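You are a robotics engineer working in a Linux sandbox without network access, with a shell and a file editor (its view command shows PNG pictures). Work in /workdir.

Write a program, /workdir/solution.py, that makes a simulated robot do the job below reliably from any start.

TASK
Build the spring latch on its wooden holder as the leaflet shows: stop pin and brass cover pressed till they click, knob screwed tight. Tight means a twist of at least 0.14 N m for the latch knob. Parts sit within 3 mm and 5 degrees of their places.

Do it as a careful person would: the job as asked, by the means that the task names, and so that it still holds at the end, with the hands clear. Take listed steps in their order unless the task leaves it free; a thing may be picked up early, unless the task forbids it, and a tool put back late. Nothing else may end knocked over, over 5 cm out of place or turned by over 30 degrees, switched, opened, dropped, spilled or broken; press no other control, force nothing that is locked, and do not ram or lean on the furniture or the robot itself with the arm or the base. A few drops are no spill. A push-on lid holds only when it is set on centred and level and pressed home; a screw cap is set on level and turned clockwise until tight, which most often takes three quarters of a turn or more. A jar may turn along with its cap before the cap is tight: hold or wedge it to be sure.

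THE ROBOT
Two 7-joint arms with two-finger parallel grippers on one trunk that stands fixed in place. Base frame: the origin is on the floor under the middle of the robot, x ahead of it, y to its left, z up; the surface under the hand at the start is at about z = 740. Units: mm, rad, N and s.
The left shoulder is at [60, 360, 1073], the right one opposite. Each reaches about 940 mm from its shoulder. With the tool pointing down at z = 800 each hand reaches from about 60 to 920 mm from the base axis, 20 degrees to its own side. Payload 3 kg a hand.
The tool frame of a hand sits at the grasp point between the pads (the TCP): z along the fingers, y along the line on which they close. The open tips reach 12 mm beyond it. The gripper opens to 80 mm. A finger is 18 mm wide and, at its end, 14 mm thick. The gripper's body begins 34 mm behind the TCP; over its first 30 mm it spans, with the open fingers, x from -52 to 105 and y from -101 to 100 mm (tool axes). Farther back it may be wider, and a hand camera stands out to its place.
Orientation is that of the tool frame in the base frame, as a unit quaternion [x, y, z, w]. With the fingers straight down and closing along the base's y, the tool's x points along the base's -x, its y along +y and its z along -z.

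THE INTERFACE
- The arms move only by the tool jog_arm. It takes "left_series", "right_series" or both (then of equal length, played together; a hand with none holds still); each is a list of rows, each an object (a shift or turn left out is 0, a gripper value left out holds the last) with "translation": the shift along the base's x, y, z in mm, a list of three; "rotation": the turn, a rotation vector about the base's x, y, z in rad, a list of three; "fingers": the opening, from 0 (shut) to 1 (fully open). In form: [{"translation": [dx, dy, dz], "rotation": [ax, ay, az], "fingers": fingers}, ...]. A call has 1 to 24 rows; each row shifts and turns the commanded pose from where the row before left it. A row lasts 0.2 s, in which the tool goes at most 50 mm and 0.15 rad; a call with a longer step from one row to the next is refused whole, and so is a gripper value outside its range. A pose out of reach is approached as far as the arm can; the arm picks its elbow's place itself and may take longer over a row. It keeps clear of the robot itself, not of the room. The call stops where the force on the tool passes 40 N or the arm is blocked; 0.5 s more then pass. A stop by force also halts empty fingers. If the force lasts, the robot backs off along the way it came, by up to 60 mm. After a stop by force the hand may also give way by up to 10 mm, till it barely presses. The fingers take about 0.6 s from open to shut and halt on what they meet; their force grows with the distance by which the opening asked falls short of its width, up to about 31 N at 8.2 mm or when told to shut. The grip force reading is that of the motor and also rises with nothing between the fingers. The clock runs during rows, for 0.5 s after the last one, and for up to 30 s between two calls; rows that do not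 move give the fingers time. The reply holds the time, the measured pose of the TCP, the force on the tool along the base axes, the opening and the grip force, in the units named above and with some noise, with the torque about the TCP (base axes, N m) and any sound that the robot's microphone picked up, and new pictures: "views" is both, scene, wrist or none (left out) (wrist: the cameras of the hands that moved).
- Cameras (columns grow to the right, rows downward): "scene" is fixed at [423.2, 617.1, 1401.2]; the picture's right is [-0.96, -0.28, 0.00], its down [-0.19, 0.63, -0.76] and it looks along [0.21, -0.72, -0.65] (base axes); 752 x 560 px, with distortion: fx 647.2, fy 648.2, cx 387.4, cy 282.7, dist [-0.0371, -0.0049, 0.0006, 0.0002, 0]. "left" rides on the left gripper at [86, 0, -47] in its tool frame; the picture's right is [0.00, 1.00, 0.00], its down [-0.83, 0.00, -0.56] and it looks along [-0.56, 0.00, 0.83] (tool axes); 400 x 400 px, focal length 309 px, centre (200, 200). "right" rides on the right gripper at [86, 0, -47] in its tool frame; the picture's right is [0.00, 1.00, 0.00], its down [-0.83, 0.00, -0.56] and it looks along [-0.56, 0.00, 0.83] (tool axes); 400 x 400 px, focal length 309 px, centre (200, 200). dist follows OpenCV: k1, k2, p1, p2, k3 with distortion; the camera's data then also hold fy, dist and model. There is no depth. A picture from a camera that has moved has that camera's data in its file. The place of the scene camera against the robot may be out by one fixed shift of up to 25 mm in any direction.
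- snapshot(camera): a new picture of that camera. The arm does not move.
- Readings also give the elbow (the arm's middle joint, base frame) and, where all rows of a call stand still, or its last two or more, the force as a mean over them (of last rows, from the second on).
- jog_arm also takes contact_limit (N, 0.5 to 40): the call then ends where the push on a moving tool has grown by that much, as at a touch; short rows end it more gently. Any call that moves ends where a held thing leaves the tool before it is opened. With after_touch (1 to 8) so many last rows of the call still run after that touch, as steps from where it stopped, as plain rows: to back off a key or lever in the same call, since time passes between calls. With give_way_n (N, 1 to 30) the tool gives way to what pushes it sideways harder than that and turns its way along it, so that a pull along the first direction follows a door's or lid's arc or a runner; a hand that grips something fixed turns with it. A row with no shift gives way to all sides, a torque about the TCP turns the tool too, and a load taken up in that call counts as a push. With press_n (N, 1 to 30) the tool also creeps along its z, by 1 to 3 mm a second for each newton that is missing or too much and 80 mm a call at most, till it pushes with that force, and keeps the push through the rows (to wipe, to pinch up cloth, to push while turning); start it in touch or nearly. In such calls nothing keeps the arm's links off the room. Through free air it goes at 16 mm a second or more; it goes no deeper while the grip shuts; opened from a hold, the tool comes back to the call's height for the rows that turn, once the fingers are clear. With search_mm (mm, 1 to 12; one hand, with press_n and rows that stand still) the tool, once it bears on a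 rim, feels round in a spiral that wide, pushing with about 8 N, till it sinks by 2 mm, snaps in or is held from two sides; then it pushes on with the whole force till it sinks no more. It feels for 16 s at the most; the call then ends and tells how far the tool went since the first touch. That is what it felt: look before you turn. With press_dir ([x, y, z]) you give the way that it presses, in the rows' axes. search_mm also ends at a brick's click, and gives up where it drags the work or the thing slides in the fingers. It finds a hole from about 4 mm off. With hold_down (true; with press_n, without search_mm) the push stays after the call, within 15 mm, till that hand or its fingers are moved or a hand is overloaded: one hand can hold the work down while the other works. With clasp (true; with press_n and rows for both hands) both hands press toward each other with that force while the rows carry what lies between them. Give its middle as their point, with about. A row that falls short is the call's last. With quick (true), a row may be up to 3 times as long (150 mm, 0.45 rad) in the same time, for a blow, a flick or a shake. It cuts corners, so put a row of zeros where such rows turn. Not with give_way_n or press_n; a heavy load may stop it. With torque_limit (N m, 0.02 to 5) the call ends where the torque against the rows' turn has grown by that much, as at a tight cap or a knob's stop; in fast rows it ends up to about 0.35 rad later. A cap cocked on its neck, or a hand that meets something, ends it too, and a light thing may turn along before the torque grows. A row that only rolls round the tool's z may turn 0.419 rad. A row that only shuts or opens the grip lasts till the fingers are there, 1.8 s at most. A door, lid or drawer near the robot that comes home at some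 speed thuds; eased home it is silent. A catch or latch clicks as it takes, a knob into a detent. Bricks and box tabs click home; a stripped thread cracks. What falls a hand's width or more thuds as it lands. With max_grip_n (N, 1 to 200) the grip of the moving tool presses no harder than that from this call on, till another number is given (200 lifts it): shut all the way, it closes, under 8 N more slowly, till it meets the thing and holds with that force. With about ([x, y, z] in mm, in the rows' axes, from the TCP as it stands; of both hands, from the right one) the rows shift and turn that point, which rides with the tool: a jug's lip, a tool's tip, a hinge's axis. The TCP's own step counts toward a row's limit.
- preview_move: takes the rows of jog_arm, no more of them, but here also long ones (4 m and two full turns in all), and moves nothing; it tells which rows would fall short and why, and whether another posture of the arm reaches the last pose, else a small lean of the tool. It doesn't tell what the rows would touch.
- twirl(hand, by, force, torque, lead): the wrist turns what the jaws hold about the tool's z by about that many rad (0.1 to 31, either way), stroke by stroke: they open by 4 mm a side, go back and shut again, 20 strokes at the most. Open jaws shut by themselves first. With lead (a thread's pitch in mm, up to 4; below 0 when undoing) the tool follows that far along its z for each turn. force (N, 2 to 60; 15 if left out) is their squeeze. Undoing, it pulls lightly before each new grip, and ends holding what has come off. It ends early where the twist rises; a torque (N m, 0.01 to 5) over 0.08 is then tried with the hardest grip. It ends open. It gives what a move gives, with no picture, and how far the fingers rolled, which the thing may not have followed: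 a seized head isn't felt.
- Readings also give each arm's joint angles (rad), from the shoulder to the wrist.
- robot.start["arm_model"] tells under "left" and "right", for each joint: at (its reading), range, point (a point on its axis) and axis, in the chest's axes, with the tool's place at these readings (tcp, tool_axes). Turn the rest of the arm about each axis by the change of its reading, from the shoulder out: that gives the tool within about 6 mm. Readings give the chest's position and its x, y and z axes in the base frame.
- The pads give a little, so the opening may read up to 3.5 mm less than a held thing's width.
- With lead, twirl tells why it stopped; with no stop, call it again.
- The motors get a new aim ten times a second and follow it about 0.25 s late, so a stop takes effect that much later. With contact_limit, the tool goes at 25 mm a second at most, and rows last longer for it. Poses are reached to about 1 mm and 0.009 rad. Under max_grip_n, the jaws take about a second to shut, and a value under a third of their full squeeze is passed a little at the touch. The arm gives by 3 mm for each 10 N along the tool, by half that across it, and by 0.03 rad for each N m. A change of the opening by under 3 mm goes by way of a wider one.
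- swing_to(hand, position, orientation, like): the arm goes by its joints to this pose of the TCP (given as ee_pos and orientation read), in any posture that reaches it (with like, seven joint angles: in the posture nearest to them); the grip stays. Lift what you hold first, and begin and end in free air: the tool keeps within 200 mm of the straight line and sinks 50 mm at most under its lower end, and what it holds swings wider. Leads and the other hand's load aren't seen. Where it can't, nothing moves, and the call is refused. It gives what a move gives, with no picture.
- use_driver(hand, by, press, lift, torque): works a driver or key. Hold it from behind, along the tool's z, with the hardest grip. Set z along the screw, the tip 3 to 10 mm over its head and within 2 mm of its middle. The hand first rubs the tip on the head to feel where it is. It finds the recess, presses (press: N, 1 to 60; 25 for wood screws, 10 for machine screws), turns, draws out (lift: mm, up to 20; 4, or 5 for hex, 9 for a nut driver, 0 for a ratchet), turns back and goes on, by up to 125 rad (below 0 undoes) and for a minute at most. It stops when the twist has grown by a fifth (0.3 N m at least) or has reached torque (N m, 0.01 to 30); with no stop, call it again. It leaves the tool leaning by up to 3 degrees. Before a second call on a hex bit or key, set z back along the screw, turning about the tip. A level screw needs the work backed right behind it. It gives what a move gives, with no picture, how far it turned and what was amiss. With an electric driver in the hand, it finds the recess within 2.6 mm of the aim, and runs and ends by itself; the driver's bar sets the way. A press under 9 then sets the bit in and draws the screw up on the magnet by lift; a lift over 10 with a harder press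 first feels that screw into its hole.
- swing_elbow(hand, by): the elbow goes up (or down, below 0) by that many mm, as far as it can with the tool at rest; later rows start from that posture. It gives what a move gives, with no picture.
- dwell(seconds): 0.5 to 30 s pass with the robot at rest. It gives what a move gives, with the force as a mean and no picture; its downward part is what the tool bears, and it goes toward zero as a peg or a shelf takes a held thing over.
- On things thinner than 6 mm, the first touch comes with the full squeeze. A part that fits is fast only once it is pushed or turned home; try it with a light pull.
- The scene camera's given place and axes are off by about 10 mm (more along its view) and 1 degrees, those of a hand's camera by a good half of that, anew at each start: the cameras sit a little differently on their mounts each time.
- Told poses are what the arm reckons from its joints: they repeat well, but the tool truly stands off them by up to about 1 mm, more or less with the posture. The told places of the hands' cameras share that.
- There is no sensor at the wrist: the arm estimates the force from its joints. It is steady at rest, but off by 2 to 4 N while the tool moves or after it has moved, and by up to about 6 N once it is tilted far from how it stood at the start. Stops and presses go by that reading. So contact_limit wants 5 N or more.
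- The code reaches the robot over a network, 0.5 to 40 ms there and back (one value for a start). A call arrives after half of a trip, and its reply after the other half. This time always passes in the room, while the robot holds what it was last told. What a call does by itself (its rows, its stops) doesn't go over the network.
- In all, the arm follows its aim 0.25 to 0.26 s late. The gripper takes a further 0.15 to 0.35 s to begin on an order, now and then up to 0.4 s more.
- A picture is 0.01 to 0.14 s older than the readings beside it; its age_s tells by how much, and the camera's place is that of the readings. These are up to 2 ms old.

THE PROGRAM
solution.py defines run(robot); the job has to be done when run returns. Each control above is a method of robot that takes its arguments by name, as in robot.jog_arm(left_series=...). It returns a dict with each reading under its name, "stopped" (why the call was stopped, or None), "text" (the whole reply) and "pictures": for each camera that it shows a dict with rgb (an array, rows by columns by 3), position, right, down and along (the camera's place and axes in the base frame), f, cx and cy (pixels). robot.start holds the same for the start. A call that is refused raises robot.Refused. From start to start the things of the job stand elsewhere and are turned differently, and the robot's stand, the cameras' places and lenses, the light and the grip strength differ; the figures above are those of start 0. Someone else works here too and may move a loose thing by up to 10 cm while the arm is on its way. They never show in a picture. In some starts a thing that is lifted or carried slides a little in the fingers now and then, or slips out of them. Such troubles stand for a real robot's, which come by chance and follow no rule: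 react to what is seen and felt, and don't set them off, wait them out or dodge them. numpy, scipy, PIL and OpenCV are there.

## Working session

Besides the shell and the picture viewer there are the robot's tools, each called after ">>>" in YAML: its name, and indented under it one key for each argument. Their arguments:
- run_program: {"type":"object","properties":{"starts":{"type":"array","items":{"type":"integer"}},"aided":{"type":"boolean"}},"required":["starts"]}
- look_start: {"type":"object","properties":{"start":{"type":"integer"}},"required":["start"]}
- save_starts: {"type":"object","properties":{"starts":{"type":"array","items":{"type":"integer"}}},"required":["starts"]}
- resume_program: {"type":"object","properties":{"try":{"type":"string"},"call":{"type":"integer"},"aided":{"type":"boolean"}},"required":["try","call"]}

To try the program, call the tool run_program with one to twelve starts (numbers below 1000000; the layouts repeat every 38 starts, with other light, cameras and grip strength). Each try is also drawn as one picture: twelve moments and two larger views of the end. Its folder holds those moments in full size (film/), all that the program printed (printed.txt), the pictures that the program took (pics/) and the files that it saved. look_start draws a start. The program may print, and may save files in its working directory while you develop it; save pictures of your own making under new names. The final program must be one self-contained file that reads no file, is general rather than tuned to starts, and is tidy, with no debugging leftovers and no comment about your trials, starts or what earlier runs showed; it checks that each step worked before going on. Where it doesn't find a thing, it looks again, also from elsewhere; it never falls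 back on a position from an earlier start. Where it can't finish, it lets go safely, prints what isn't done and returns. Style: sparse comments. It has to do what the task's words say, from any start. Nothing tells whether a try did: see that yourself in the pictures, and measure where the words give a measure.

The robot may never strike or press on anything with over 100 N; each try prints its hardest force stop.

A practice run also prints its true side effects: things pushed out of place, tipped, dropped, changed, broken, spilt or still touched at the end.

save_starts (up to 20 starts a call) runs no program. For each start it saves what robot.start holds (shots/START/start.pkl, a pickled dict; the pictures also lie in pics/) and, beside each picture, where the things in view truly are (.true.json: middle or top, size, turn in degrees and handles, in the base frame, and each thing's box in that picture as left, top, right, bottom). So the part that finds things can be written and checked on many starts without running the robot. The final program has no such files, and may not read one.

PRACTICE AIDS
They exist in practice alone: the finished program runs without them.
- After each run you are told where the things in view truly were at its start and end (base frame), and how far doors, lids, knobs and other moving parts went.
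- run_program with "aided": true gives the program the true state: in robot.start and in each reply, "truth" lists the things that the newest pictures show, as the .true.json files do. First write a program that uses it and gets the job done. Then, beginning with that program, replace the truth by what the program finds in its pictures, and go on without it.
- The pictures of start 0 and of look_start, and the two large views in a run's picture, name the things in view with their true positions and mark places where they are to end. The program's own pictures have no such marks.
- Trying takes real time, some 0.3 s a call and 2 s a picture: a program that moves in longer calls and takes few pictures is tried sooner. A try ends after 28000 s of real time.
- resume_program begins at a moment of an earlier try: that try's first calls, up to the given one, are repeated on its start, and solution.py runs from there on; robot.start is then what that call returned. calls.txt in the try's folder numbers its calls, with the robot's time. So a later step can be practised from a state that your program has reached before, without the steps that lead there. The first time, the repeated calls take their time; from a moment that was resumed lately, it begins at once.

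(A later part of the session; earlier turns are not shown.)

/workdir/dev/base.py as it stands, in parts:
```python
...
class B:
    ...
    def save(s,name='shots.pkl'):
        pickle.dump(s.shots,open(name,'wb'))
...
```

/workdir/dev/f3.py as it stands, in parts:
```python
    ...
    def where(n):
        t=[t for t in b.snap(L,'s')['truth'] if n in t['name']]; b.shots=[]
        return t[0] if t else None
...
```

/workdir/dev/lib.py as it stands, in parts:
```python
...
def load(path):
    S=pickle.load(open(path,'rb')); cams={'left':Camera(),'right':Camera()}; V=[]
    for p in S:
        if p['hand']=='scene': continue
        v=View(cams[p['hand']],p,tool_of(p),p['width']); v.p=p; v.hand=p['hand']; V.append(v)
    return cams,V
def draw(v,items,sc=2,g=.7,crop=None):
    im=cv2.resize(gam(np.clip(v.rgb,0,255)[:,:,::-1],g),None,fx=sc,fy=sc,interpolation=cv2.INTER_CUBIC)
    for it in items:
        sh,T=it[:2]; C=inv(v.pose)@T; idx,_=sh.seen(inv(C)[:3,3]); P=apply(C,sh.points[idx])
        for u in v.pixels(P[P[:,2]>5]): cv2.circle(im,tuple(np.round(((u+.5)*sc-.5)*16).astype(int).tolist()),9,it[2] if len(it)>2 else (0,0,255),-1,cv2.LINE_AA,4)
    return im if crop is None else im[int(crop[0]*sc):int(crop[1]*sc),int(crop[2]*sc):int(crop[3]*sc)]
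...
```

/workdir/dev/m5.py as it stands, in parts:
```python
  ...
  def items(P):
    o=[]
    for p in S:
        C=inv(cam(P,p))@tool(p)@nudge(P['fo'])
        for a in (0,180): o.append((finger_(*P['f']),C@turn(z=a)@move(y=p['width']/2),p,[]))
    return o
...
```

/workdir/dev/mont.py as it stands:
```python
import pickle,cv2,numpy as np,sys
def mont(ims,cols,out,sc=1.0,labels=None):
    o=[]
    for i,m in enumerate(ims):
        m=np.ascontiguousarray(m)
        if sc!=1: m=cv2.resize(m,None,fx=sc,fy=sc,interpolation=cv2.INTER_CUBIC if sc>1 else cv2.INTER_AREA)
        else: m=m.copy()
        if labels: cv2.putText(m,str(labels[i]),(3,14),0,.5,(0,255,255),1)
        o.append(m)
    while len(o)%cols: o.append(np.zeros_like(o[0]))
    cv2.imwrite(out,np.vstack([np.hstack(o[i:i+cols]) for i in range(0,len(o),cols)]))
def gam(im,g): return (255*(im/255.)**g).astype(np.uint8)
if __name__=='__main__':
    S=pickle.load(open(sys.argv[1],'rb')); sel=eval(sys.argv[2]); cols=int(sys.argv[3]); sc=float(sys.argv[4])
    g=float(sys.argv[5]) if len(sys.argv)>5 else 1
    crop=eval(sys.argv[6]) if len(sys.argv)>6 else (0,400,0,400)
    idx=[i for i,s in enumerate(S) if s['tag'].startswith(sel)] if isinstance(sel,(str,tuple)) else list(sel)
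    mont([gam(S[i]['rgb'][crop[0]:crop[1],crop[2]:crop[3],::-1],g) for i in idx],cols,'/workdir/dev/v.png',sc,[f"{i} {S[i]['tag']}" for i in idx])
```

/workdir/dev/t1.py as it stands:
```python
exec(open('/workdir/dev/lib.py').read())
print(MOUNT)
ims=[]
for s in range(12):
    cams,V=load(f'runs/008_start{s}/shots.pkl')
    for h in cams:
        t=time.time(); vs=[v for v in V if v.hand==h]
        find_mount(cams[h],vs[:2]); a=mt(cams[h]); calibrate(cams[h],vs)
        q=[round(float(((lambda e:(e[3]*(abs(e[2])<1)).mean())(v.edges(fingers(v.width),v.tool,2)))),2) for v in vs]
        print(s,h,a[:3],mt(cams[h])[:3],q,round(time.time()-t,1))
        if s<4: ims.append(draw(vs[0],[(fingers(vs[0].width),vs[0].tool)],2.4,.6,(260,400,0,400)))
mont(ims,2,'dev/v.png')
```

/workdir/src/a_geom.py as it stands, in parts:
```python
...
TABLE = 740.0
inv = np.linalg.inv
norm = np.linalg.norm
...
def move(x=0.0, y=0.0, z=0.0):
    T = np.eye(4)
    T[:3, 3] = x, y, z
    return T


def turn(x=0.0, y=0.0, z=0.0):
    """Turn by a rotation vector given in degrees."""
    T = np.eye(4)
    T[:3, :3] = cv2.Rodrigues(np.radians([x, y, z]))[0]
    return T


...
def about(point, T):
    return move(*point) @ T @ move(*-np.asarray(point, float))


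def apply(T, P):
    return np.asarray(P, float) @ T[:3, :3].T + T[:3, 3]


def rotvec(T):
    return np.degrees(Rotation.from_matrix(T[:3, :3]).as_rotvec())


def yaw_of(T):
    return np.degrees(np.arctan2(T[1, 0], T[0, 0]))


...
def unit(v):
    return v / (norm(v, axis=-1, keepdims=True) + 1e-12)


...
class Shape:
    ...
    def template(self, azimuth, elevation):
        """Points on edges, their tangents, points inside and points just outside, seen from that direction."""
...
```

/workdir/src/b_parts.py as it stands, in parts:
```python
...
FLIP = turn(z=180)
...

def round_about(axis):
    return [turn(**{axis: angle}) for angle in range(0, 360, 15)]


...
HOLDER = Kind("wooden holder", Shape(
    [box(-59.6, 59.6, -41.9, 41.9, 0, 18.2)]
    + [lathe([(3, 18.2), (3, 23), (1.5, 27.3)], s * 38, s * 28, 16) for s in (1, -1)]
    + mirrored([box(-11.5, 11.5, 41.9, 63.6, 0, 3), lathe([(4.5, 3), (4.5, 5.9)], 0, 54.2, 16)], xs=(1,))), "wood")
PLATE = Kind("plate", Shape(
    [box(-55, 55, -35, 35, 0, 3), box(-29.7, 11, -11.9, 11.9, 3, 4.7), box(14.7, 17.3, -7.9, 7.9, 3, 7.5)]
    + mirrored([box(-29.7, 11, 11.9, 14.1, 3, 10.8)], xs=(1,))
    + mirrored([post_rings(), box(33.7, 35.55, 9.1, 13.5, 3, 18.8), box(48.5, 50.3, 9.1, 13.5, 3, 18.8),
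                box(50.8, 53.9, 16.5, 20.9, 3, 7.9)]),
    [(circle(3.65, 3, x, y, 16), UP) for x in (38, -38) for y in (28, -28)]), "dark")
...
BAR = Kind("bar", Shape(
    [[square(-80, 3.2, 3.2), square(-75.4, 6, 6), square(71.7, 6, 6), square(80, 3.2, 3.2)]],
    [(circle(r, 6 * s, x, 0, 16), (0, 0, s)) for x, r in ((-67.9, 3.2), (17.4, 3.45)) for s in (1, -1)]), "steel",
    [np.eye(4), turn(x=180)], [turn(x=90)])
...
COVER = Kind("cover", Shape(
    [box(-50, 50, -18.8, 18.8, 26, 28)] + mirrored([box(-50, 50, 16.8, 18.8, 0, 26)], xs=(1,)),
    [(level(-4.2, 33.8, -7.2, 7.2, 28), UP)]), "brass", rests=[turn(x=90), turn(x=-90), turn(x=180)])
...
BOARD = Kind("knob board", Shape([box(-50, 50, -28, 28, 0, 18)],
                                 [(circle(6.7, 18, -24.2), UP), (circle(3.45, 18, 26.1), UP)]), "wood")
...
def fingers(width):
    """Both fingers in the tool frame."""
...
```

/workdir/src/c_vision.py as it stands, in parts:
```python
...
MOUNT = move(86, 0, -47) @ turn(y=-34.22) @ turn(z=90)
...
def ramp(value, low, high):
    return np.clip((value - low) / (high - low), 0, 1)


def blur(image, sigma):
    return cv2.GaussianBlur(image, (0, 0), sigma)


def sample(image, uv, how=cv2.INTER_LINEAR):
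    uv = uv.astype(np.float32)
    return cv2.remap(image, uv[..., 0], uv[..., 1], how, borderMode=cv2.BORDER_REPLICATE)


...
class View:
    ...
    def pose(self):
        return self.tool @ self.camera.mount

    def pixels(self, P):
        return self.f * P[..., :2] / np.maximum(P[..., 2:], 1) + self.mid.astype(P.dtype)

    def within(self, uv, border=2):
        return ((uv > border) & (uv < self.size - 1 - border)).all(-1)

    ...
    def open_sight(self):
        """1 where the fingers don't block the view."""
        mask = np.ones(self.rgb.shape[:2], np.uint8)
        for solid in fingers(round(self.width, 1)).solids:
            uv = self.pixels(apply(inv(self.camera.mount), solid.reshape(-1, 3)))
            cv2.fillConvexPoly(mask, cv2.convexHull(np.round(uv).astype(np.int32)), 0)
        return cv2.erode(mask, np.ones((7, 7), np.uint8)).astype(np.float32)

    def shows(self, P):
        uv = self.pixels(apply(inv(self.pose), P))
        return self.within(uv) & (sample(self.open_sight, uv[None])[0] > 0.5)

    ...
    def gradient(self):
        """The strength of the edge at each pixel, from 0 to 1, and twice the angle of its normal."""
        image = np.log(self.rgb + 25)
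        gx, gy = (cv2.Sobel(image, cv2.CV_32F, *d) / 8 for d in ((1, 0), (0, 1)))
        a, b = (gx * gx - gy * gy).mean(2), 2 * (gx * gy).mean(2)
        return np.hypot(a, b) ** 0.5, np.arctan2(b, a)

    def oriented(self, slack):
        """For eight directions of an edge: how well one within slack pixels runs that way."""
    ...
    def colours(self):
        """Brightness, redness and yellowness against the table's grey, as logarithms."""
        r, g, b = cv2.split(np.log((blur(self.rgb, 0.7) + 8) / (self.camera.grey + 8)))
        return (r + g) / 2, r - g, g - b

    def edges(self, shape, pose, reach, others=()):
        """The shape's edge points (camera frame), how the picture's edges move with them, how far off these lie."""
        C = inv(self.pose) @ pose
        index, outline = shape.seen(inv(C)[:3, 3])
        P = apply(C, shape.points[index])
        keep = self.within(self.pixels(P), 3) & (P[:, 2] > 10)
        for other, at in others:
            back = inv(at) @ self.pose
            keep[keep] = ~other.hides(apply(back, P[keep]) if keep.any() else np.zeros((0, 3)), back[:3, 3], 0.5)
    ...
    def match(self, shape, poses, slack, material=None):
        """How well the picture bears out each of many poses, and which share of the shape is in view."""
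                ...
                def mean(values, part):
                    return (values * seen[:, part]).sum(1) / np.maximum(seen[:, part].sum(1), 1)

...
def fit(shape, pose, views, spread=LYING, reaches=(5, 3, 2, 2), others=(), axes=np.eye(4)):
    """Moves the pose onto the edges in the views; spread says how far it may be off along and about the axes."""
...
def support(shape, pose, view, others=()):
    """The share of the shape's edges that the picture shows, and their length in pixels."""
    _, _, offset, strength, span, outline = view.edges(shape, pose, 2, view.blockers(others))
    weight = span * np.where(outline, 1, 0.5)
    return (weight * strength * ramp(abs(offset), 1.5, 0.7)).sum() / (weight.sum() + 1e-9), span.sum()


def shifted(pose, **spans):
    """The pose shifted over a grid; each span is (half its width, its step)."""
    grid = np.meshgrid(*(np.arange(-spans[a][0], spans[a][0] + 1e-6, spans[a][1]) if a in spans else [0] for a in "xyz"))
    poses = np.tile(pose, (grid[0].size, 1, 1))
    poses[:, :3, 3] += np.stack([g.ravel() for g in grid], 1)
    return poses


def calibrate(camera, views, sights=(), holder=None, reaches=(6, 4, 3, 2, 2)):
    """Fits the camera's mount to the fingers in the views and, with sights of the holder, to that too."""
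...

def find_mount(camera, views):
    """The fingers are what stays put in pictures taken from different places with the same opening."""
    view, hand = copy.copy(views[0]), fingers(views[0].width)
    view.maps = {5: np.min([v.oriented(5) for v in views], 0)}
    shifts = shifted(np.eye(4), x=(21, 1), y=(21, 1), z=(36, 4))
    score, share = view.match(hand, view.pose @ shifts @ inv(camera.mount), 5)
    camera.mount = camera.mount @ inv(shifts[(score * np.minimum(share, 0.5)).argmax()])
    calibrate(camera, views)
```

View /workdir/dev/v.png

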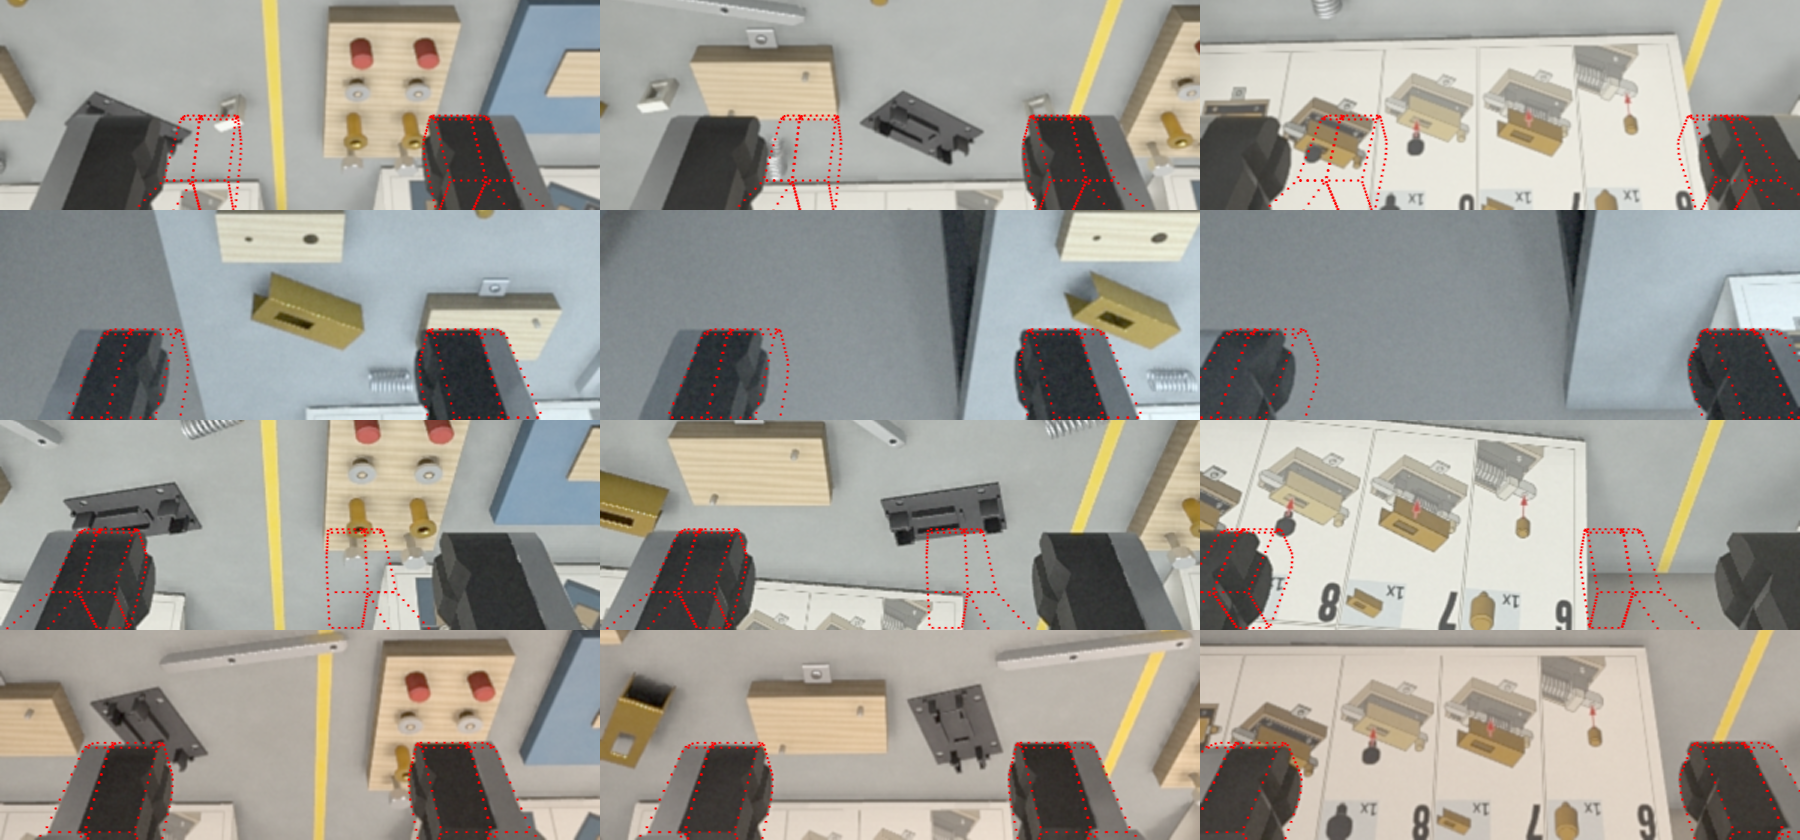

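```bash
cd /workdir; python3 - <<'EOF'
s=open('src/c_vision.py').read()
i=s.index('def find_mount')
s=s[:i]+'''def find_mount(camera, views):
    """The fingers are what stays put in pictures taken from different places with the same opening."""
    view, hand = copy.copy(views[0]), fingers(views[0].width)
    view.maps = {5: np.min([v.oriented(5) for v in views if abs(v.width - view.width) < 1], 0)}
    tried = []
    for depth in range(-28, 32, 4):
        camera.mount = MOUNT @ move(z=depth)
        shifts = shifted(np.eye(4), x=(18, 1), y=(18, 1))
        score, share = view.match(hand, view.pose @ shifts @ inv(camera.mount), 5)
        camera.mount = camera.mount @ inv(shifts[(score * np.minimum(share, 0.2)).argmax()])
        calibrate(camera, views, reaches=(8, 5, 3, 2))
        found = [v.edges(fingers(v.width), v.tool, 2) for v in views]
        tried.append((np.concatenate([e[3] * (abs(e[2]) < 1) for e in found]).mean(), camera.mount))
    quality, camera.mount = max(tried, key=lambda t: t[0])
    return quality
'''
open('src/c_vision.py','w').write(s)
s=open('dev/t1.py').read().replace('vs[:2]','vs'); open('dev/t1.py','w').write(s)
EOF
python3 dev/t1.py | cut -c1-100 | awk 'NR>4' | cut -d']' -f1,3,4
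```

```text
0 left [ 1.01 -4.04  8.91] [0.52, 0.47, 0.62, 0.57] 0.7
0 right [ 0.89  2.05 -1.29] [0.59, 0.6, 0.58, 0.58] 0.7
1 left [ -7.49  -5.31 -10.03] [0.63, 0.64, 0.64, 0.63] 0.7
1 right [-2.85  1.32 -1.39] [0.57, 0.54, 0.49, 0.47] 0.7
2 left [-1.21  1.23 -4.45] [0.57, 0.57, 0.53, 0.49] 0.7
2 right [ 1.64 -3.1  -4.93] [0.64, 0.63, 0.61, 0.6] 0.7
3 left [-3.56  2.68 -1.94] [0.55, 0.53, 0.39, 0.35] 0.7
3 right [ 1.14  3.38 14.21] [0.47, 0.43, 0.43, 0.48] 0.6
4 left [ 1.36  2.1  10.37] [0.51, 0.5, 0.54, 0.48] 0.7
4 right [ 1.68 -6.4   5.91] [0.59, 0.58, 0.53, 0.6] 0.6
5 left [ 2.06 -1.25  2.83] [0.59, 0.62, 0.61, 0.58] 0.6
5 right [-4.45 -0.44  5.33] [0.57, 0.56, 0.49, 0.53] 0.6
6 left [ 4.74  0.17 -4.46] [0.67, 0.63, 0.61, 0.59] 0.7
6 right [-2.99 -3.85 -8.39] [0.66, 0.65, 0.61, 0.64] 0.6
7 left [ 2.   -6.65  1.97] [0.47, 0.48, 0.51, 0.53] 0.6
7 right [-1.34  6.92  0.9 ] [0.61, 0.56, 0.53, 0.54] 0.7
8 left [ 1.14 -0.15 16.27] [0.54, 0.53, 0.53, 0.52] 0.6
8 right [ 1.77  4.52 -6.35] [0.63, 0.64, 0.67, 0.69] 0.7
9 left [2.3  4.28 8.11] [0.61, 0.63, 0.61, 0.62] 0.6
9 right [1.84 1.48 6.74] [0.61, 0.59, 0.51, 0.49] 0.6
10 left [-1.55 -0.17 -3.29] [0.68, 0.67, 0.7, 0.63] 0.7
10 right [ 0.06 -0.48 -8.47] [0.66, 0.64, 0.62, 0.65] 0.7
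11 left [-1.53  2.21  3.52] [0.56, 0.55, 0.46, 0.49] 0.7
11 right [-3.36  3.61  2.08] [0.58, 0.56, 0.5, 0.5] 0.7
```

```bash
cd /workdir; cat >> dev/lib.py <<'EOF'
import json
KIND={'latch plate':PLATE,'nylon guide':GUIDE,'coil spring':SPRING,'latch bar':BAR,'brass cover':COVER,'latch knob':KNOB,'stop pin':PIN,'knob board':BOARD}
def truth_of(V,s=None):
    out={}
    ts=[t for v in V for t in (v.p.get('truth') or [])]
    for t in ts: out[(t['name'],round(t['centre'][0]/8),round(t['centre'][1]/8))]=t
    L=[]
    for t in out.values():
        if not any(t['name']==u['name'] and norm(np.subtract(t['centre'],u['centre']))<10 for u in L): L.append(t)
    return L
def true_pose(t):
    k=KIND[t['name']]; return move(t['centre'][0],t['centre'][1],740)@turn(z=t['yaw'])@k.rests[0]
def survey(s):
    f=f'/workdir/dev/cal{s}.pkl'; import os
    cams,V=load(sorted(glob.glob(f'/workdir/runs/0[01]?_start{s}/shots.pkl'))[0] if s<12 else glob.glob(f'/workdir/surveys/*_start{s}/shots.pkl')[0])
    if os.path.exists(f):
        for h,m in pickle.load(open(f,'rb')).items(): cams[h].mount=m
    else:
        for h in cams: find_mount(cams[h],[v for v in V if v.hand==h])
        pickle.dump({h:c.mount for h,c in cams.items()},open(f,'wb'))
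    for h in cams: find_grey(cams[h],[v for v in V if v.hand==h])
    return cams,V
EOF
cat >> src/c_vision.py <<'EOF'


def find_grey(camera, views):
    spots = np.array([(x, y, TABLE) for x in range(540, 760, 4) for y in range(-150, 250, 4)], float)
    camera.grey = np.median(np.vstack([sample(v.rgb, v.pixels(apply(inv(v.pose), spots))[None])[0][v.shows(spots)]
                                       for v in views]), 0)
EOF
cat > dev/t2.py <<'EOF'
exec(open('/workdir/dev/lib.py').read())
D={}
for s in range(12):
    cams,V=survey(s); T=truth_of(V)
    print(s,[c.grey.round() for c in cams.values()],[(t['centre'],t['yaw']) for t in T if t['name']=='leaflet'],[t['name'] for t in T if t['name'] not in KIND and 'axle' not in t['name'] and t['name'] not in('nylon wheel','rubber buffer','brass bush')])
    for t in T:
        if t['name'] not in KIND or t['tilt']: continue
        k=KIND[t['name']]; P=true_pose(t)
        for v in V:
            if not v.shows(apply(P,k.shape.corners)).all() or norm(v.pose[:3,3]-P[:3,3])>420: continue
            Q=fit(k.shape,P,[v],(3,3,.3,.3,.3,1),(3,2,2)); e=unit(apply(inv(Q),v.pose[:3,3])-k.shape.centre)
            tp=k.shape.template(int(np.degrees(np.arctan2(e[1],e[0]))),int(np.degrees(np.arcsin(e[2]))))
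            uv=v.pixels(apply(inv(v.pose)@Q,tp))
            c=np.stack([sample(m,uv[None])[0] for m in (*v.colours,blur(v.gradient[0],1.5))],1)
            D.setdefault(k.name,[]).append(c[120:150]); D.setdefault('out '+k.name,[]).append(c[150:]); D.setdefault('sup '+k.name,[]).append([support(k.shape,Q,v)[0],*(Q[:2,3]-P[:2,3])])
for n,d in sorted(D.items()):
    if n.startswith('sup'): d=np.array(d); print(n,len(d),np.percentile(d[:,0],[0,10,50]),d[:,1:].std(0)); continue
    if n.startswith('out') and 'bar' not in n and 'guide' not in n: continue
    d=np.vstack(d); print(n,*[np.percentile(d[:,i]*(100 if i==3 else 1),[5,25,50,75,95]) for i in range(4)])
EOF
python3 dev/t2.py
```

```text
0 [array([137., 140., 133.], dtype=float32), array([125., 126., 112.], dtype=float32)] [([999.0, 43.0, 873.0], -88.0)] ['leaflet']
1 [array([128., 128., 121.], dtype=float32), array([120., 116., 105.], dtype=float32)] [([1024.0, 92.0, 873.0], -85.0)] ['leaflet']
2 [array([108., 105.,  93.], dtype=float32), array([114., 108., 100.], dtype=float32)] [([912.0, -13.0, 873.0], -90.0)] ['leaflet']
3 [array([135., 131., 118.], dtype=float32), array([119., 116., 106.], dtype=float32)] [([916.0, 25.0, 873.0], -90.0)] ['leaflet']
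4 [array([139., 136., 133.], dtype=float32), array([133., 150., 157.], dtype=float32)] [([1018.0, 123.0, 873.0], -87.0)] ['leaflet']
5 [array([102., 105.,  98.], dtype=float32), array([128., 123., 112.], dtype=float32)] [] []
6 [array([138., 144., 142.], dtype=float32), array([123., 134., 133.], dtype=float32)] [([883.0, -13.0, 873.0], -87.0)] ['leaflet']
7 [array([136., 127., 112.], dtype=float32), array([123., 109.,  93.], dtype=float32)] [([962.0, 14.0, 873.0], -91.0)] ['leaflet']
8 [array([134., 139., 130.], dtype=float32), array([125., 116., 100.], dtype=float32)] [([948.0, -51.0, 873.0], -98.0)] ['leaflet']
9 [array([149., 139., 117.], dtype=float32), array([127., 128., 115.], dtype=float32)] [] []
10 [array([135., 134., 122.], dtype=float32), array([141., 130., 116.], dtype=float32)] [] []
11 [array([143., 137., 114.], dtype=float32), array([140., 127., 108.], dtype=float32)] [([992.0, 140.0, 873.0], -84.0)] ['leaflet']
bar [-0.4   0.01  0.23  0.31  0.47] [-0.05 -0.02 -0.01  0.    0.01] [-0.09 -0.07 -0.05 -0.03 -0.01] [ 0.65  2.57  6.25 10.62 19.71]
cover [-1.3  -0.43 -0.09  0.07  0.21] [0.04 0.2  0.23 0.26 0.28] [0.03 0.67 0.84 0.88 0.93] [ 0.58  1.31  4.96  9.73 22.44]
guide [-0.6  -0.27  0.28  0.51  0.61] [-0.02  0.01  0.03  0.04  0.05] [-0.02  0.01  0.03  0.04  0.07] [ 0.43  3.47  7.87 14.03 20.47]
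knob [-1.67 -1.25 -0.87 -0.69 -0.45] [-0.03  0.    0.02  0.03  0.04] [-0.09 -0.07 -0.05 -0.04 -0.01] [ 2.83  5.18  7.45 10.18 15.11]
knob board [-0.74  0.12  0.26  0.34  0.41] [0.08 0.11 0.13 0.14 0.16] [0.13 0.17 0.19 0.21 0.23] [ 1.26  1.86  2.58  7.95 19.3 ]
out bar [-0.36 -0.15 -0.09 -0.    0.05] [-0.06 -0.01 -0.    0.    0.01] [-0.07 -0.04 -0.03 -0.01 -0.01] [0.77 1.29 1.84 2.57 4.86]
out guide [-0.46 -0.24 -0.11 -0.    0.12] [-0.05 -0.01 -0.    0.    0.05] [-0.07 -0.03 -0.02 -0.01  0.06] [0.71 1.48 2.46 3.76 8.94]
plate [-1.62 -0.92 -0.79 -0.73 -0.6 ] [0.01 0.02 0.02 0.03 0.04] [-0.09 -0.06 -0.05 -0.03 -0.02] [ 0.67  1.37  6.62 13.66 23.81]
spring [-0.6  -0.36 -0.17  0.    0.18] [-0.04 -0.01 -0.    0.    0.02] [-0.09 -0.06 -0.04 -0.03 -0.  ] [ 5.48  8.95 12.45 17.18 25.45]
stop pin [-0.69 -0.51 -0.31 -0.07  0.46] [0.09 0.2  0.22 0.24 0.26] [0.46 0.68 0.79 0.86 0.97] [ 3.43  6.79  9.49 12.65 16.87]
sup bar 13 [0.7  0.78 0.93] [1.98 1.41]
sup cover 16 [0.37 0.87 0.94] [1.68 1.35]
sup guide 45 [0.35 0.61 0.79] [1.46 1.37]
sup knob 19 [0.47 0.79 0.85] [1.54 1.36]
sup knob board 21 [0.54 0.9  0.99] [1.72 1.36]
sup plate 14 [0.61 0.67 0.82] [1.46 1.25]
sup spring 22 [0.46 0.5  0.65] [1.13 0.97]
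sup stop pin 21 [0.42 0.53 0.92] [1.03 1.24]
```

```bash
cd /workdir; python3 - <<'EOF'
s=open('src/c_vision.py').read()
s=s.replace('''    def edges(self, shape''','''    def material(self, name):
        """How much each pixel looks like that material, from 0 to 1."""
        if name not in self.maps:
            light, red, yellow = self.colours
            plain = ramp(red + yellow, 0.25, 0.16)

            def above_ground(image, scale):
                small = np.clip(128 + scale * image[::4, ::4], 0, 255).astype(np.uint8)
                ground = cv2.resize(cv2.medianBlur(small, 25), image.shape[::-1]).astype(np.float32)
                return image - (ground - 127.5) / scale

            self.maps[name] = {
                "brass": lambda: ramp(yellow, 0.33, 0.5) * ramp(red, 0.6, 0.45),
                "wood": lambda: ramp(red, 0.04, 0.08) * ramp(yellow, 0.06, 0.12) * ramp(yellow, 0.5, 0.35),
                "dark": lambda: ramp(light, -0.35, -0.6) * plain,
                "paper": lambda: ramp(light, 0.1, 0.3) * ramp(yellow, -0.04, 0),
                "steel": lambda: ramp(above_ground(light, 100), 0.02, 0.2) * plain,
                "nylon": lambda: plain * np.maximum(ramp(above_ground(light, 100), 0.1, 0.3) * ramp(red + yellow, -0.03, 0.02),
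                                                    ramp(above_ground(red + yellow, 300), 0.02, 0.06)),
                "coils": lambda: ramp(blur(np.minimum(self.gradient[0], 0.06), 2.5), 0.015, 0.04) * plain
                * ramp(blur(light, 2.5), -0.7, -0.5),
            }[name]().astype(np.float32)
        return self.maps[name]

    def edges(self, shape''')
s+='''

def rate(kind, pose, view, others=()):
    """How sure the view is of the thing at this pose (0 to 1), and how much that view counts."""
    edges, length = support(kind.shape, pose, view, others)
    if not length:
        return 0.0, 0.0
    plain, share = view.match(kind.shape, pose[None], 2)
    both, share = view.match(kind.shape, pose[None], 2, kind.material)
    return (edges + 2 * both[0] - plain[0]) / 2, length * share[0] ** 2


def guesses(kind, view, allowed, count):
    """The likeliest poses of the thing on the table in one view."""
    shape, eye = kind.shape, view.pose[:3, 3]
    slack = int(np.clip(5 * view.f / (1.2 * (eye[2] - TABLE)), 5, 11))
    stuff = blur(view.material(kind.material), slack / 2)
    around = cv2.blur(stuff, (int(shape.radius * slack * 0.6) + 20,) * 2)
    grid = shifted(move(*eye[:2], TABLE), x=(400, 4), y=(400, 4))[:, :3, 3]
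    grid = grid[(norm(grid - eye, axis=1) < 1.75 * (eye[2] - TABLE)) & allowed(grid)]
    found = []
    for rest in kind.rests:
        uv = view.pixels(apply(inv(view.pose), grid + apply(rest, shape.centre)))
        inside = np.flatnonzero(view.within(uv))
        if not len(inside):
            continue
        spots = grid[inside[(sample(stuff, uv[None, inside])[0] > 0.2) & (sample(around, uv[None, inside])[0] < 0.8)]]
        period = next(a for a in (15, 90, 180, 360) if a == 360 or kind.alike(rest, turn(z=a) @ rest))
        turns = np.array([turn(z=a) @ rest for a in np.arange(0, period, min(300 / shape.radius, 15))])
        poses = np.repeat(turns[None], len(spots), 0)
        poses[:, :, :3, 3] += spots[:, None]
        poses = poses.reshape(-1, 4, 4)
        score, share = view.match(shape, poses, slack, kind.material)
        score *= np.minimum(1, share / 0.7)
        for _ in range(count if len(poses) else 0):
            best = score.argmax()
            if score[best] > 0.33:
                found.append((score[best], poses[best]))
            score[norm(poses[:, :2, 3] - poses[best, :2, 3], axis=1) < max(12, shape.radius / 2)] = 0
    return [pose for _, pose in sorted(found, key=lambda f: -f[0])[:count + len(kind.rests) - 1]]


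def variants(kind, pose):
    """The pose and those with the same outline."""
    turns = [np.eye(4), FLIP] if kind in (PLATE, COVER, BAR, BOARD) else [np.eye(4)]
    turns += [T @ turn(x=90) for T in turns] if kind is BAR else []
    return [pose @ T if kind is BAR else about(apply(pose, kind.shape.centre), T) @ pose for T in turns]


def look_for(kind, views, allowed, count=2):
    """Places of the thing on the table as (certainty, pose), the surest first."""
    shape, found = kind.shape, []
    for view in views:
        for guess in guesses(kind, view, allowed, count):
            pose = fit(shape, guess, [view], (4, 4, 0.3, 0.3, 0.3, 10), (5, 3, 2))
            if rate(kind, pose, view)[0] < 0.35:
                continue
            witnesses = [v for v in views if v is view or v.shows(apply(pose, shape.corners)).mean() > 0.6]
            fitted = [(v, pose if v is view else fit(shape, pose, [v], (1.5, 1.5, 0.3, 0.3, 0.3, 1), (3, 2))) for v in witnesses]
            for i, variant in enumerate(variants(kind, pose)):
                sure, weight = np.array([rate(kind, variants(kind, p)[i], v) for v, p in fitted]).T
                found.append((sure @ weight ** 2 / (weight @ weight + 1e-9), variant))
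    kept = []
    for sure, pose in sorted(found, key=lambda f: -f[0]):
        if all(norm(apply(pose, shape.centre) - apply(p, shape.centre)) > max(11, shape.radius / 2) for _, p in kept):
            kept.append((sure, pose))
    return kept
'''
open('src/c_vision.py','w').write(s)
s=open('src/b_parts.py').read()
s=s.replace('''

def round_about''','''
    def alike(self, a, b, degrees=1.0):
        return any(norm(rotvec(inv(a @ twin) @ b)) < degrees for twin in self.twins)


def round_about''')
s=s.replace('''xs=(1,))), "wood")''','''xs=(1,))), "wood",
    [np.eye(4), FLIP])''')
open('src/b_parts.py','w').write(s)
EOF
cat > dev/t3.py <<'EOF'
exec(open('/workdir/dev/lib.py').read())
ok=lambda P:(P[:,0]>340)&(P[:,0]<930)&(abs(P[:,1])<430)
for s in eval(sys.argv[1]):
    cams,V=survey(s); T=truth_of(V); t0=time.time()
    hs=look_for(HOLDER,V,ok); H=hs[0][1]
    for h in cams:
        vs=[v for v in V if v.hand==h]; ss=[v for v in vs if v.shows(apply(H,HOLDER.shape.corners)).mean()>.5]
        Hh=calibrate(cams[h],vs,ss,H)
    print(s,'holder',[round(x[0],2) for x in hs[:2]],Hh[:3,3],round(yaw_of(Hh),1),round(time.time()-t0,1))
    for n,k in KIND.items():
        t0=time.time(); f=look_for(k,V,ok); o=[]
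        for sure,P in f[:4]:
            c=apply(P,k.shape.centre); tt=min(T,key=lambda t:norm(c[:2]-t['centre'][:2])); d=norm(c[:2]-tt['centre'][:2])
            if tt['name']==n and d<8: o.append(f"*{sure:.2f} d{d:.1f}"+('' if k.alike(P,true_pose(tt),6) else ' WRONGTURN'))
            else: o.append(f"{sure:.2f} {tt['name'][-7:] if d<40 else c[:2].round().astype(int)}")
        print('   ',k.name,o,round(time.time()-t0,1))
EOF
python3 dev/t3.py "range(3)"
```

```text
0 holder [np.float64(0.79), np.float64(0.51)] [704.84 -19.33 738.34] 90.1 3.8
    plate ['*0.90 d0.4', '0.44 h plate', '0.27 [ 693 -355]'] 9.1
    guide ['*0.86 d0.4', '*0.84 d2.3', '0.53 n wheel', '0.52 n wheel'] 1.6
    spring ['*0.69 d2.3', '0.57 [ 583 -112]', '0.51 tch bar', '0.49 tch bar'] 2.5
    bar ['*0.71 d2.4', '0.62 [875 431]', '0.58 [593 -96]', '0.54 [911 130]'] 13.8
    cover ['*0.90 d0.6', '0.40 [911 270]', '0.30 [487 272]', '0.29 [681 269]'] 7.2
    knob ['*0.77 d1.1', '0.49 ch knob', '0.42 ch knob', '0.39 n wheel'] 3.1
    stop pin ['*0.92 d0.3', '0.50 ss bush', '0.42 [ 672 -236]', '0.36 [913 275]'] 1.8
    knob board ['*0.93 d1.9', '0.63  buffer', '0.54 [692 -30]', '0.53 [712 -51]'] 4.8
1 holder [np.float64(0.84), np.float64(0.6)] [756.76  30.68 741.65] 90.3 3.2
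    plate ['*0.91 d1.5', '0.42 h plate', '0.34 [ 538 -302]', '0.29 [ 712 -285]'] 11.7
    guide ['*0.86 d1.1', '*0.85 d0.5', '0.54 n guide', '0.50 n wheel'] 1.3
    spring ['*0.67 d0.8', '0.49 [927 295]', '0.49  spring', '0.45 [699  40]'] 2.2
    bar ['*0.80 d0.3', '0.64 [631 166]', '0.58 [ 649 -263]', '0.38 [ 501 -211]'] 15.0
    cover ['*0.91 d2.3', '0.57 s cover', '0.49 ss bush', '0.45 [544 327]'] 5.4
    knob ['*0.70 d3.0', '0.45 [727 179]', '0.42 n wheel', '0.39 h plate'] 3.7
    stop pin ['*0.96 d3.3', '0.68 [500 325]', '0.55 ss bush', '0.41 [ 711 -131]'] 1.4
    knob board ['*0.95 d2.3', '0.65  buffer', '0.57 [837 423]', '0.55 [741  20]'] 4.0
2 holder [np.float64(0.87), np.float64(0.56)] [656.85  28.89 740.43] 89.9 3.9
    plate ['*0.87 d1.3', '0.39 [ 360 -130]', '0.38 h plate', '0.35 h plate'] 10.5
    guide ['*0.87 d1.4', '*0.86 d1.6', '0.43 n guide', '0.37 [ 834 -219]'] 1.8
    spring ['*0.72 d0.9', '0.51 [589  31]', '0.47  spring', '0.47 n guide'] 2.8
    bar ['*0.80 d1.5', '0.65 [655 -68]', '0.35 [ 524 -265]', '0.34 [ 465 -265]'] 18.1
    cover ['*0.95 d1.1', '0.38 ss bush', '0.34 [ 904 -149]', '0.34 [619 328]'] 6.6
    knob ['*0.79 d1.3', '0.55 n wheel', '0.46 ch knob', '0.39 [647 279]'] 3.3
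    stop pin ['*0.93 d1.5', '0.51 [927 321]', '0.45 [740 -99]', '0.41 [927  88]'] 1.5
    knob board ['*0.96 d1.6', '0.65  buffer', '0.57 [662  61]', '0.56 [665  -3]'] 5.1
```

```bash
cd /workdir; python3 - <<'EOF'
s=open('src/c_vision.py').read()
s=s.replace('''                "paper": lambda: ramp(light, 0.1, 0.3) * ramp(yellow, -0.04, 0),
''','')
s=s.replace('''    for rest in kind.rests:
        uv =''','''    for rest in kind.rests[:1] if kind is BAR else kind.rests:
        uv =''')
s=s.replace('''        period = next(a for a in (15, 90, 180, 360) if a == 360 or kind.alike(rest, turn(z=a) @ rest))
''','''        period = next((a for a in (15, 90, 180) if kind.alike(rest, turn(z=a) @ rest)), 360 // len(variants(kind, rest)[:2]))
''')
s+='''

def seen_at(views, P, image):
    """The mean of image(view) at the points P over the views that show them; NaN where none does."""
    flat, total, count = P.reshape(-1, 3), 0, 0
    for view in views:
        uv = view.pixels(apply(inv(view.pose), flat))
        u, v = np.clip(uv + 0.5, 0, view.size - 1).astype(int).T
        shown = view.within(uv) * view.open_sight[v, u]
        total, count = total + shown * image(view)[v, u], count + shown
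    return np.where(count > 0, total / np.maximum(count, 1), np.nan).reshape(P.shape[:-1])


def find_tape(views):
    """The y of the yellow line that bounds the work place on the left."""
    ys = np.arange(100.0, 600, 2)
    P = np.array([[(x, y, TABLE) for x in range(520, 800, 5)] for y in ys])
    yellow = np.nan_to_num(seen_at(views, P, lambda v: v.material("brass"))).mean(1)
    yellow = np.convolve(yellow, np.ones(7) / 7, "same")
    return ys[yellow.argmax()] if yellow.max() > 0.4 else 450.0


def find_leaflet(views, ys):
    """A leaflet with its middle at one of these ys: a bright page that begins along a straight foot."""
    def step(poses, inside, outside):
        a, b = (seen_at(views, P @ poses[:, :3, :3].transpose(0, 2, 1) + poses[:, None, :3, 3], lambda v: v.colours[0])
                for P in (inside, outside))
        return np.nan_to_num(np.clip(a - b, -0.1, 0.25))

    along = np.c_[np.arange(-200, 201, 10), np.zeros((41, 2))]
    poses = np.vstack([shifted(move(870, y, TABLE) @ turn(z=a), x=(170, 3)) for a in np.arange(-105, -74, 1.5) for y in ys[::4]])
    pose = poses[step(poses, along + (0, 3, 7), along + (0, -7, 0)).sum(1).argmax()]
    poses = np.array([pose @ move(x=d) for d in range(-80, 81, 3)])
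    sides = np.array([(x, 0.51 * z, z) for x in (-1, 1) for z in range(6, 60, 6)])
    score = step(poses, np.vstack([along + (0, 3, 7), sides * (205, 1, 1)]), np.vstack([along + (0, -7, 0), sides * (217, 1, 1)]))
    return poses[score.sum(1).argmax()] if score.sum(1).max() > 2 else None
'''
open('src/c_vision.py','w').write(s)
EOF
cat > dev/t4.py <<'EOF'
exec(open('/workdir/dev/lib.py').read())
ims=[]
for s in eval(sys.argv[1]):
    cams,V=survey(s); T=truth_of(V); t0=time.time()
    tape=find_tape(V); L=find_leaflet(V,np.arange(tape-480,tape-160,10)); L2=find_leaflet(V,np.arange(tape+200,tape+340,10))
    print(s,tape,[t['centre'][1] for t in T if t['name']=='knob board'],[(t['centre'],t['yaw']) for t in T if t['name']=='leaflet'],*[None if l is None else (apply(l,[0,96,0])[:2].round(),round(yaw_of(l))) for l in (L,L2)],round(time.time()-t0,1))
    ims+=[draw(v,[(LEAFLET.shape,l) for l in (L,L2) if l is not None],1,.8,(150,400,0,400)) for v in (V[6],V[7])]
mont(ims,4,'dev/v.png')
EOF
rm dev/v.png; python3 dev/t4.py "range(12)"
cat > dev/e6.py <<'EOF'
def run(robot):
    b=B(robot)
    def both(pl,pr,f):
        d={h:np.array(p)-b.pose(h)[0] for h,p in (('left',pl),('right',pr))}
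        n=int(np.ceil(max(np.linalg.norm(v) for v in d.values())/45))
        rows={h+'_series':[{'translation':(v/n).tolist(),'fingers':f/80}]*n+[{'translation':[0,0,0]}]*2 for h,v in d.items()}
        b.o=robot.jog_arm(views='wrist',**rows)
        for h in d:
            pic=dict(b.o['pictures'][h]); pic.update(tag='survey',truth=b.o.get('truth'),hand=h,tcp=b.o[h+'_ee_pos'],quat=b.o[h+'_orientation'],width=b.o[h+'_width'],q=b.o[h+'_joint angles'])
            b.shots.append(pic)
    both([450,300,975],[450,-100,975],50)
    both([450,100,975],[450,-300,975],50)
    both([690,100,975],[690,-300,975],80)
    both([690,300,975],[690,-100,975],80)
    b.save()
EOF
cat dev/base.py dev/e6.py > solution.py
```

```text
0 276.0 [-215.0] [([999.0, 43.0, 873.0], -88.0)] (array([1000.,   44.]), -90) (array([967., 479.]), -93) 1.3
1 324.0 [-165.0] [([1024.0, 92.0, 873.0], -85.0)] (array([1030.,   94.]), -86) (array([1016.,  530.]), -87) 1.2
2 326.0 [-165.0] [([912.0, -13.0, 873.0], -90.0)] (array([923., -13.]), -88) (array([919., 646.]), -93) 1.2
3 272.0 [-215.0] [([916.0, 25.0, 873.0], -90.0)] (array([925.,  25.]), -90) (array([916., 402.]), -90) 1.2
4 378.0 [-115.0] [([1018.0, 123.0, 873.0], -87.0)] (array([1021.,  125.]), -88) (array([796., 563.]), -98) 1.1
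5 174.0 [-315.0] [] (array([955., -77.]), -81) (array([925., 502.]), -90) 1.1
6 274.0 [-215.0] [([883.0, -13.0, 873.0], -87.0)] (array([881., -17.]), -87) (array([877., 594.]), -93) 1.1
7 324.0 [-165.0] [([962.0, 14.0, 873.0], -91.0)] (array([973.,  12.]), -92) (array([985., 639.]), -96) 1.1
8 276.0 [-215.0] [([948.0, -51.0, 873.0], -98.0)] (array([945., -57.]), -99) (array([913., 484.]), -90) 1.1
9 174.0 [-315.0] [] (array([1062., -164.]), -94) (array([1012.,  365.]), -93) 1.1
10 176.0 [-315.0] [] (array([1044., -157.]), -99) (array([1018.,  495.]), -90) 1.1
11 374.0 [-115.0] [([992.0, 140.0, 873.0], -84.0)] (array([994., 143.]), -84) (array([898., 578.]), -82) 1.1
```

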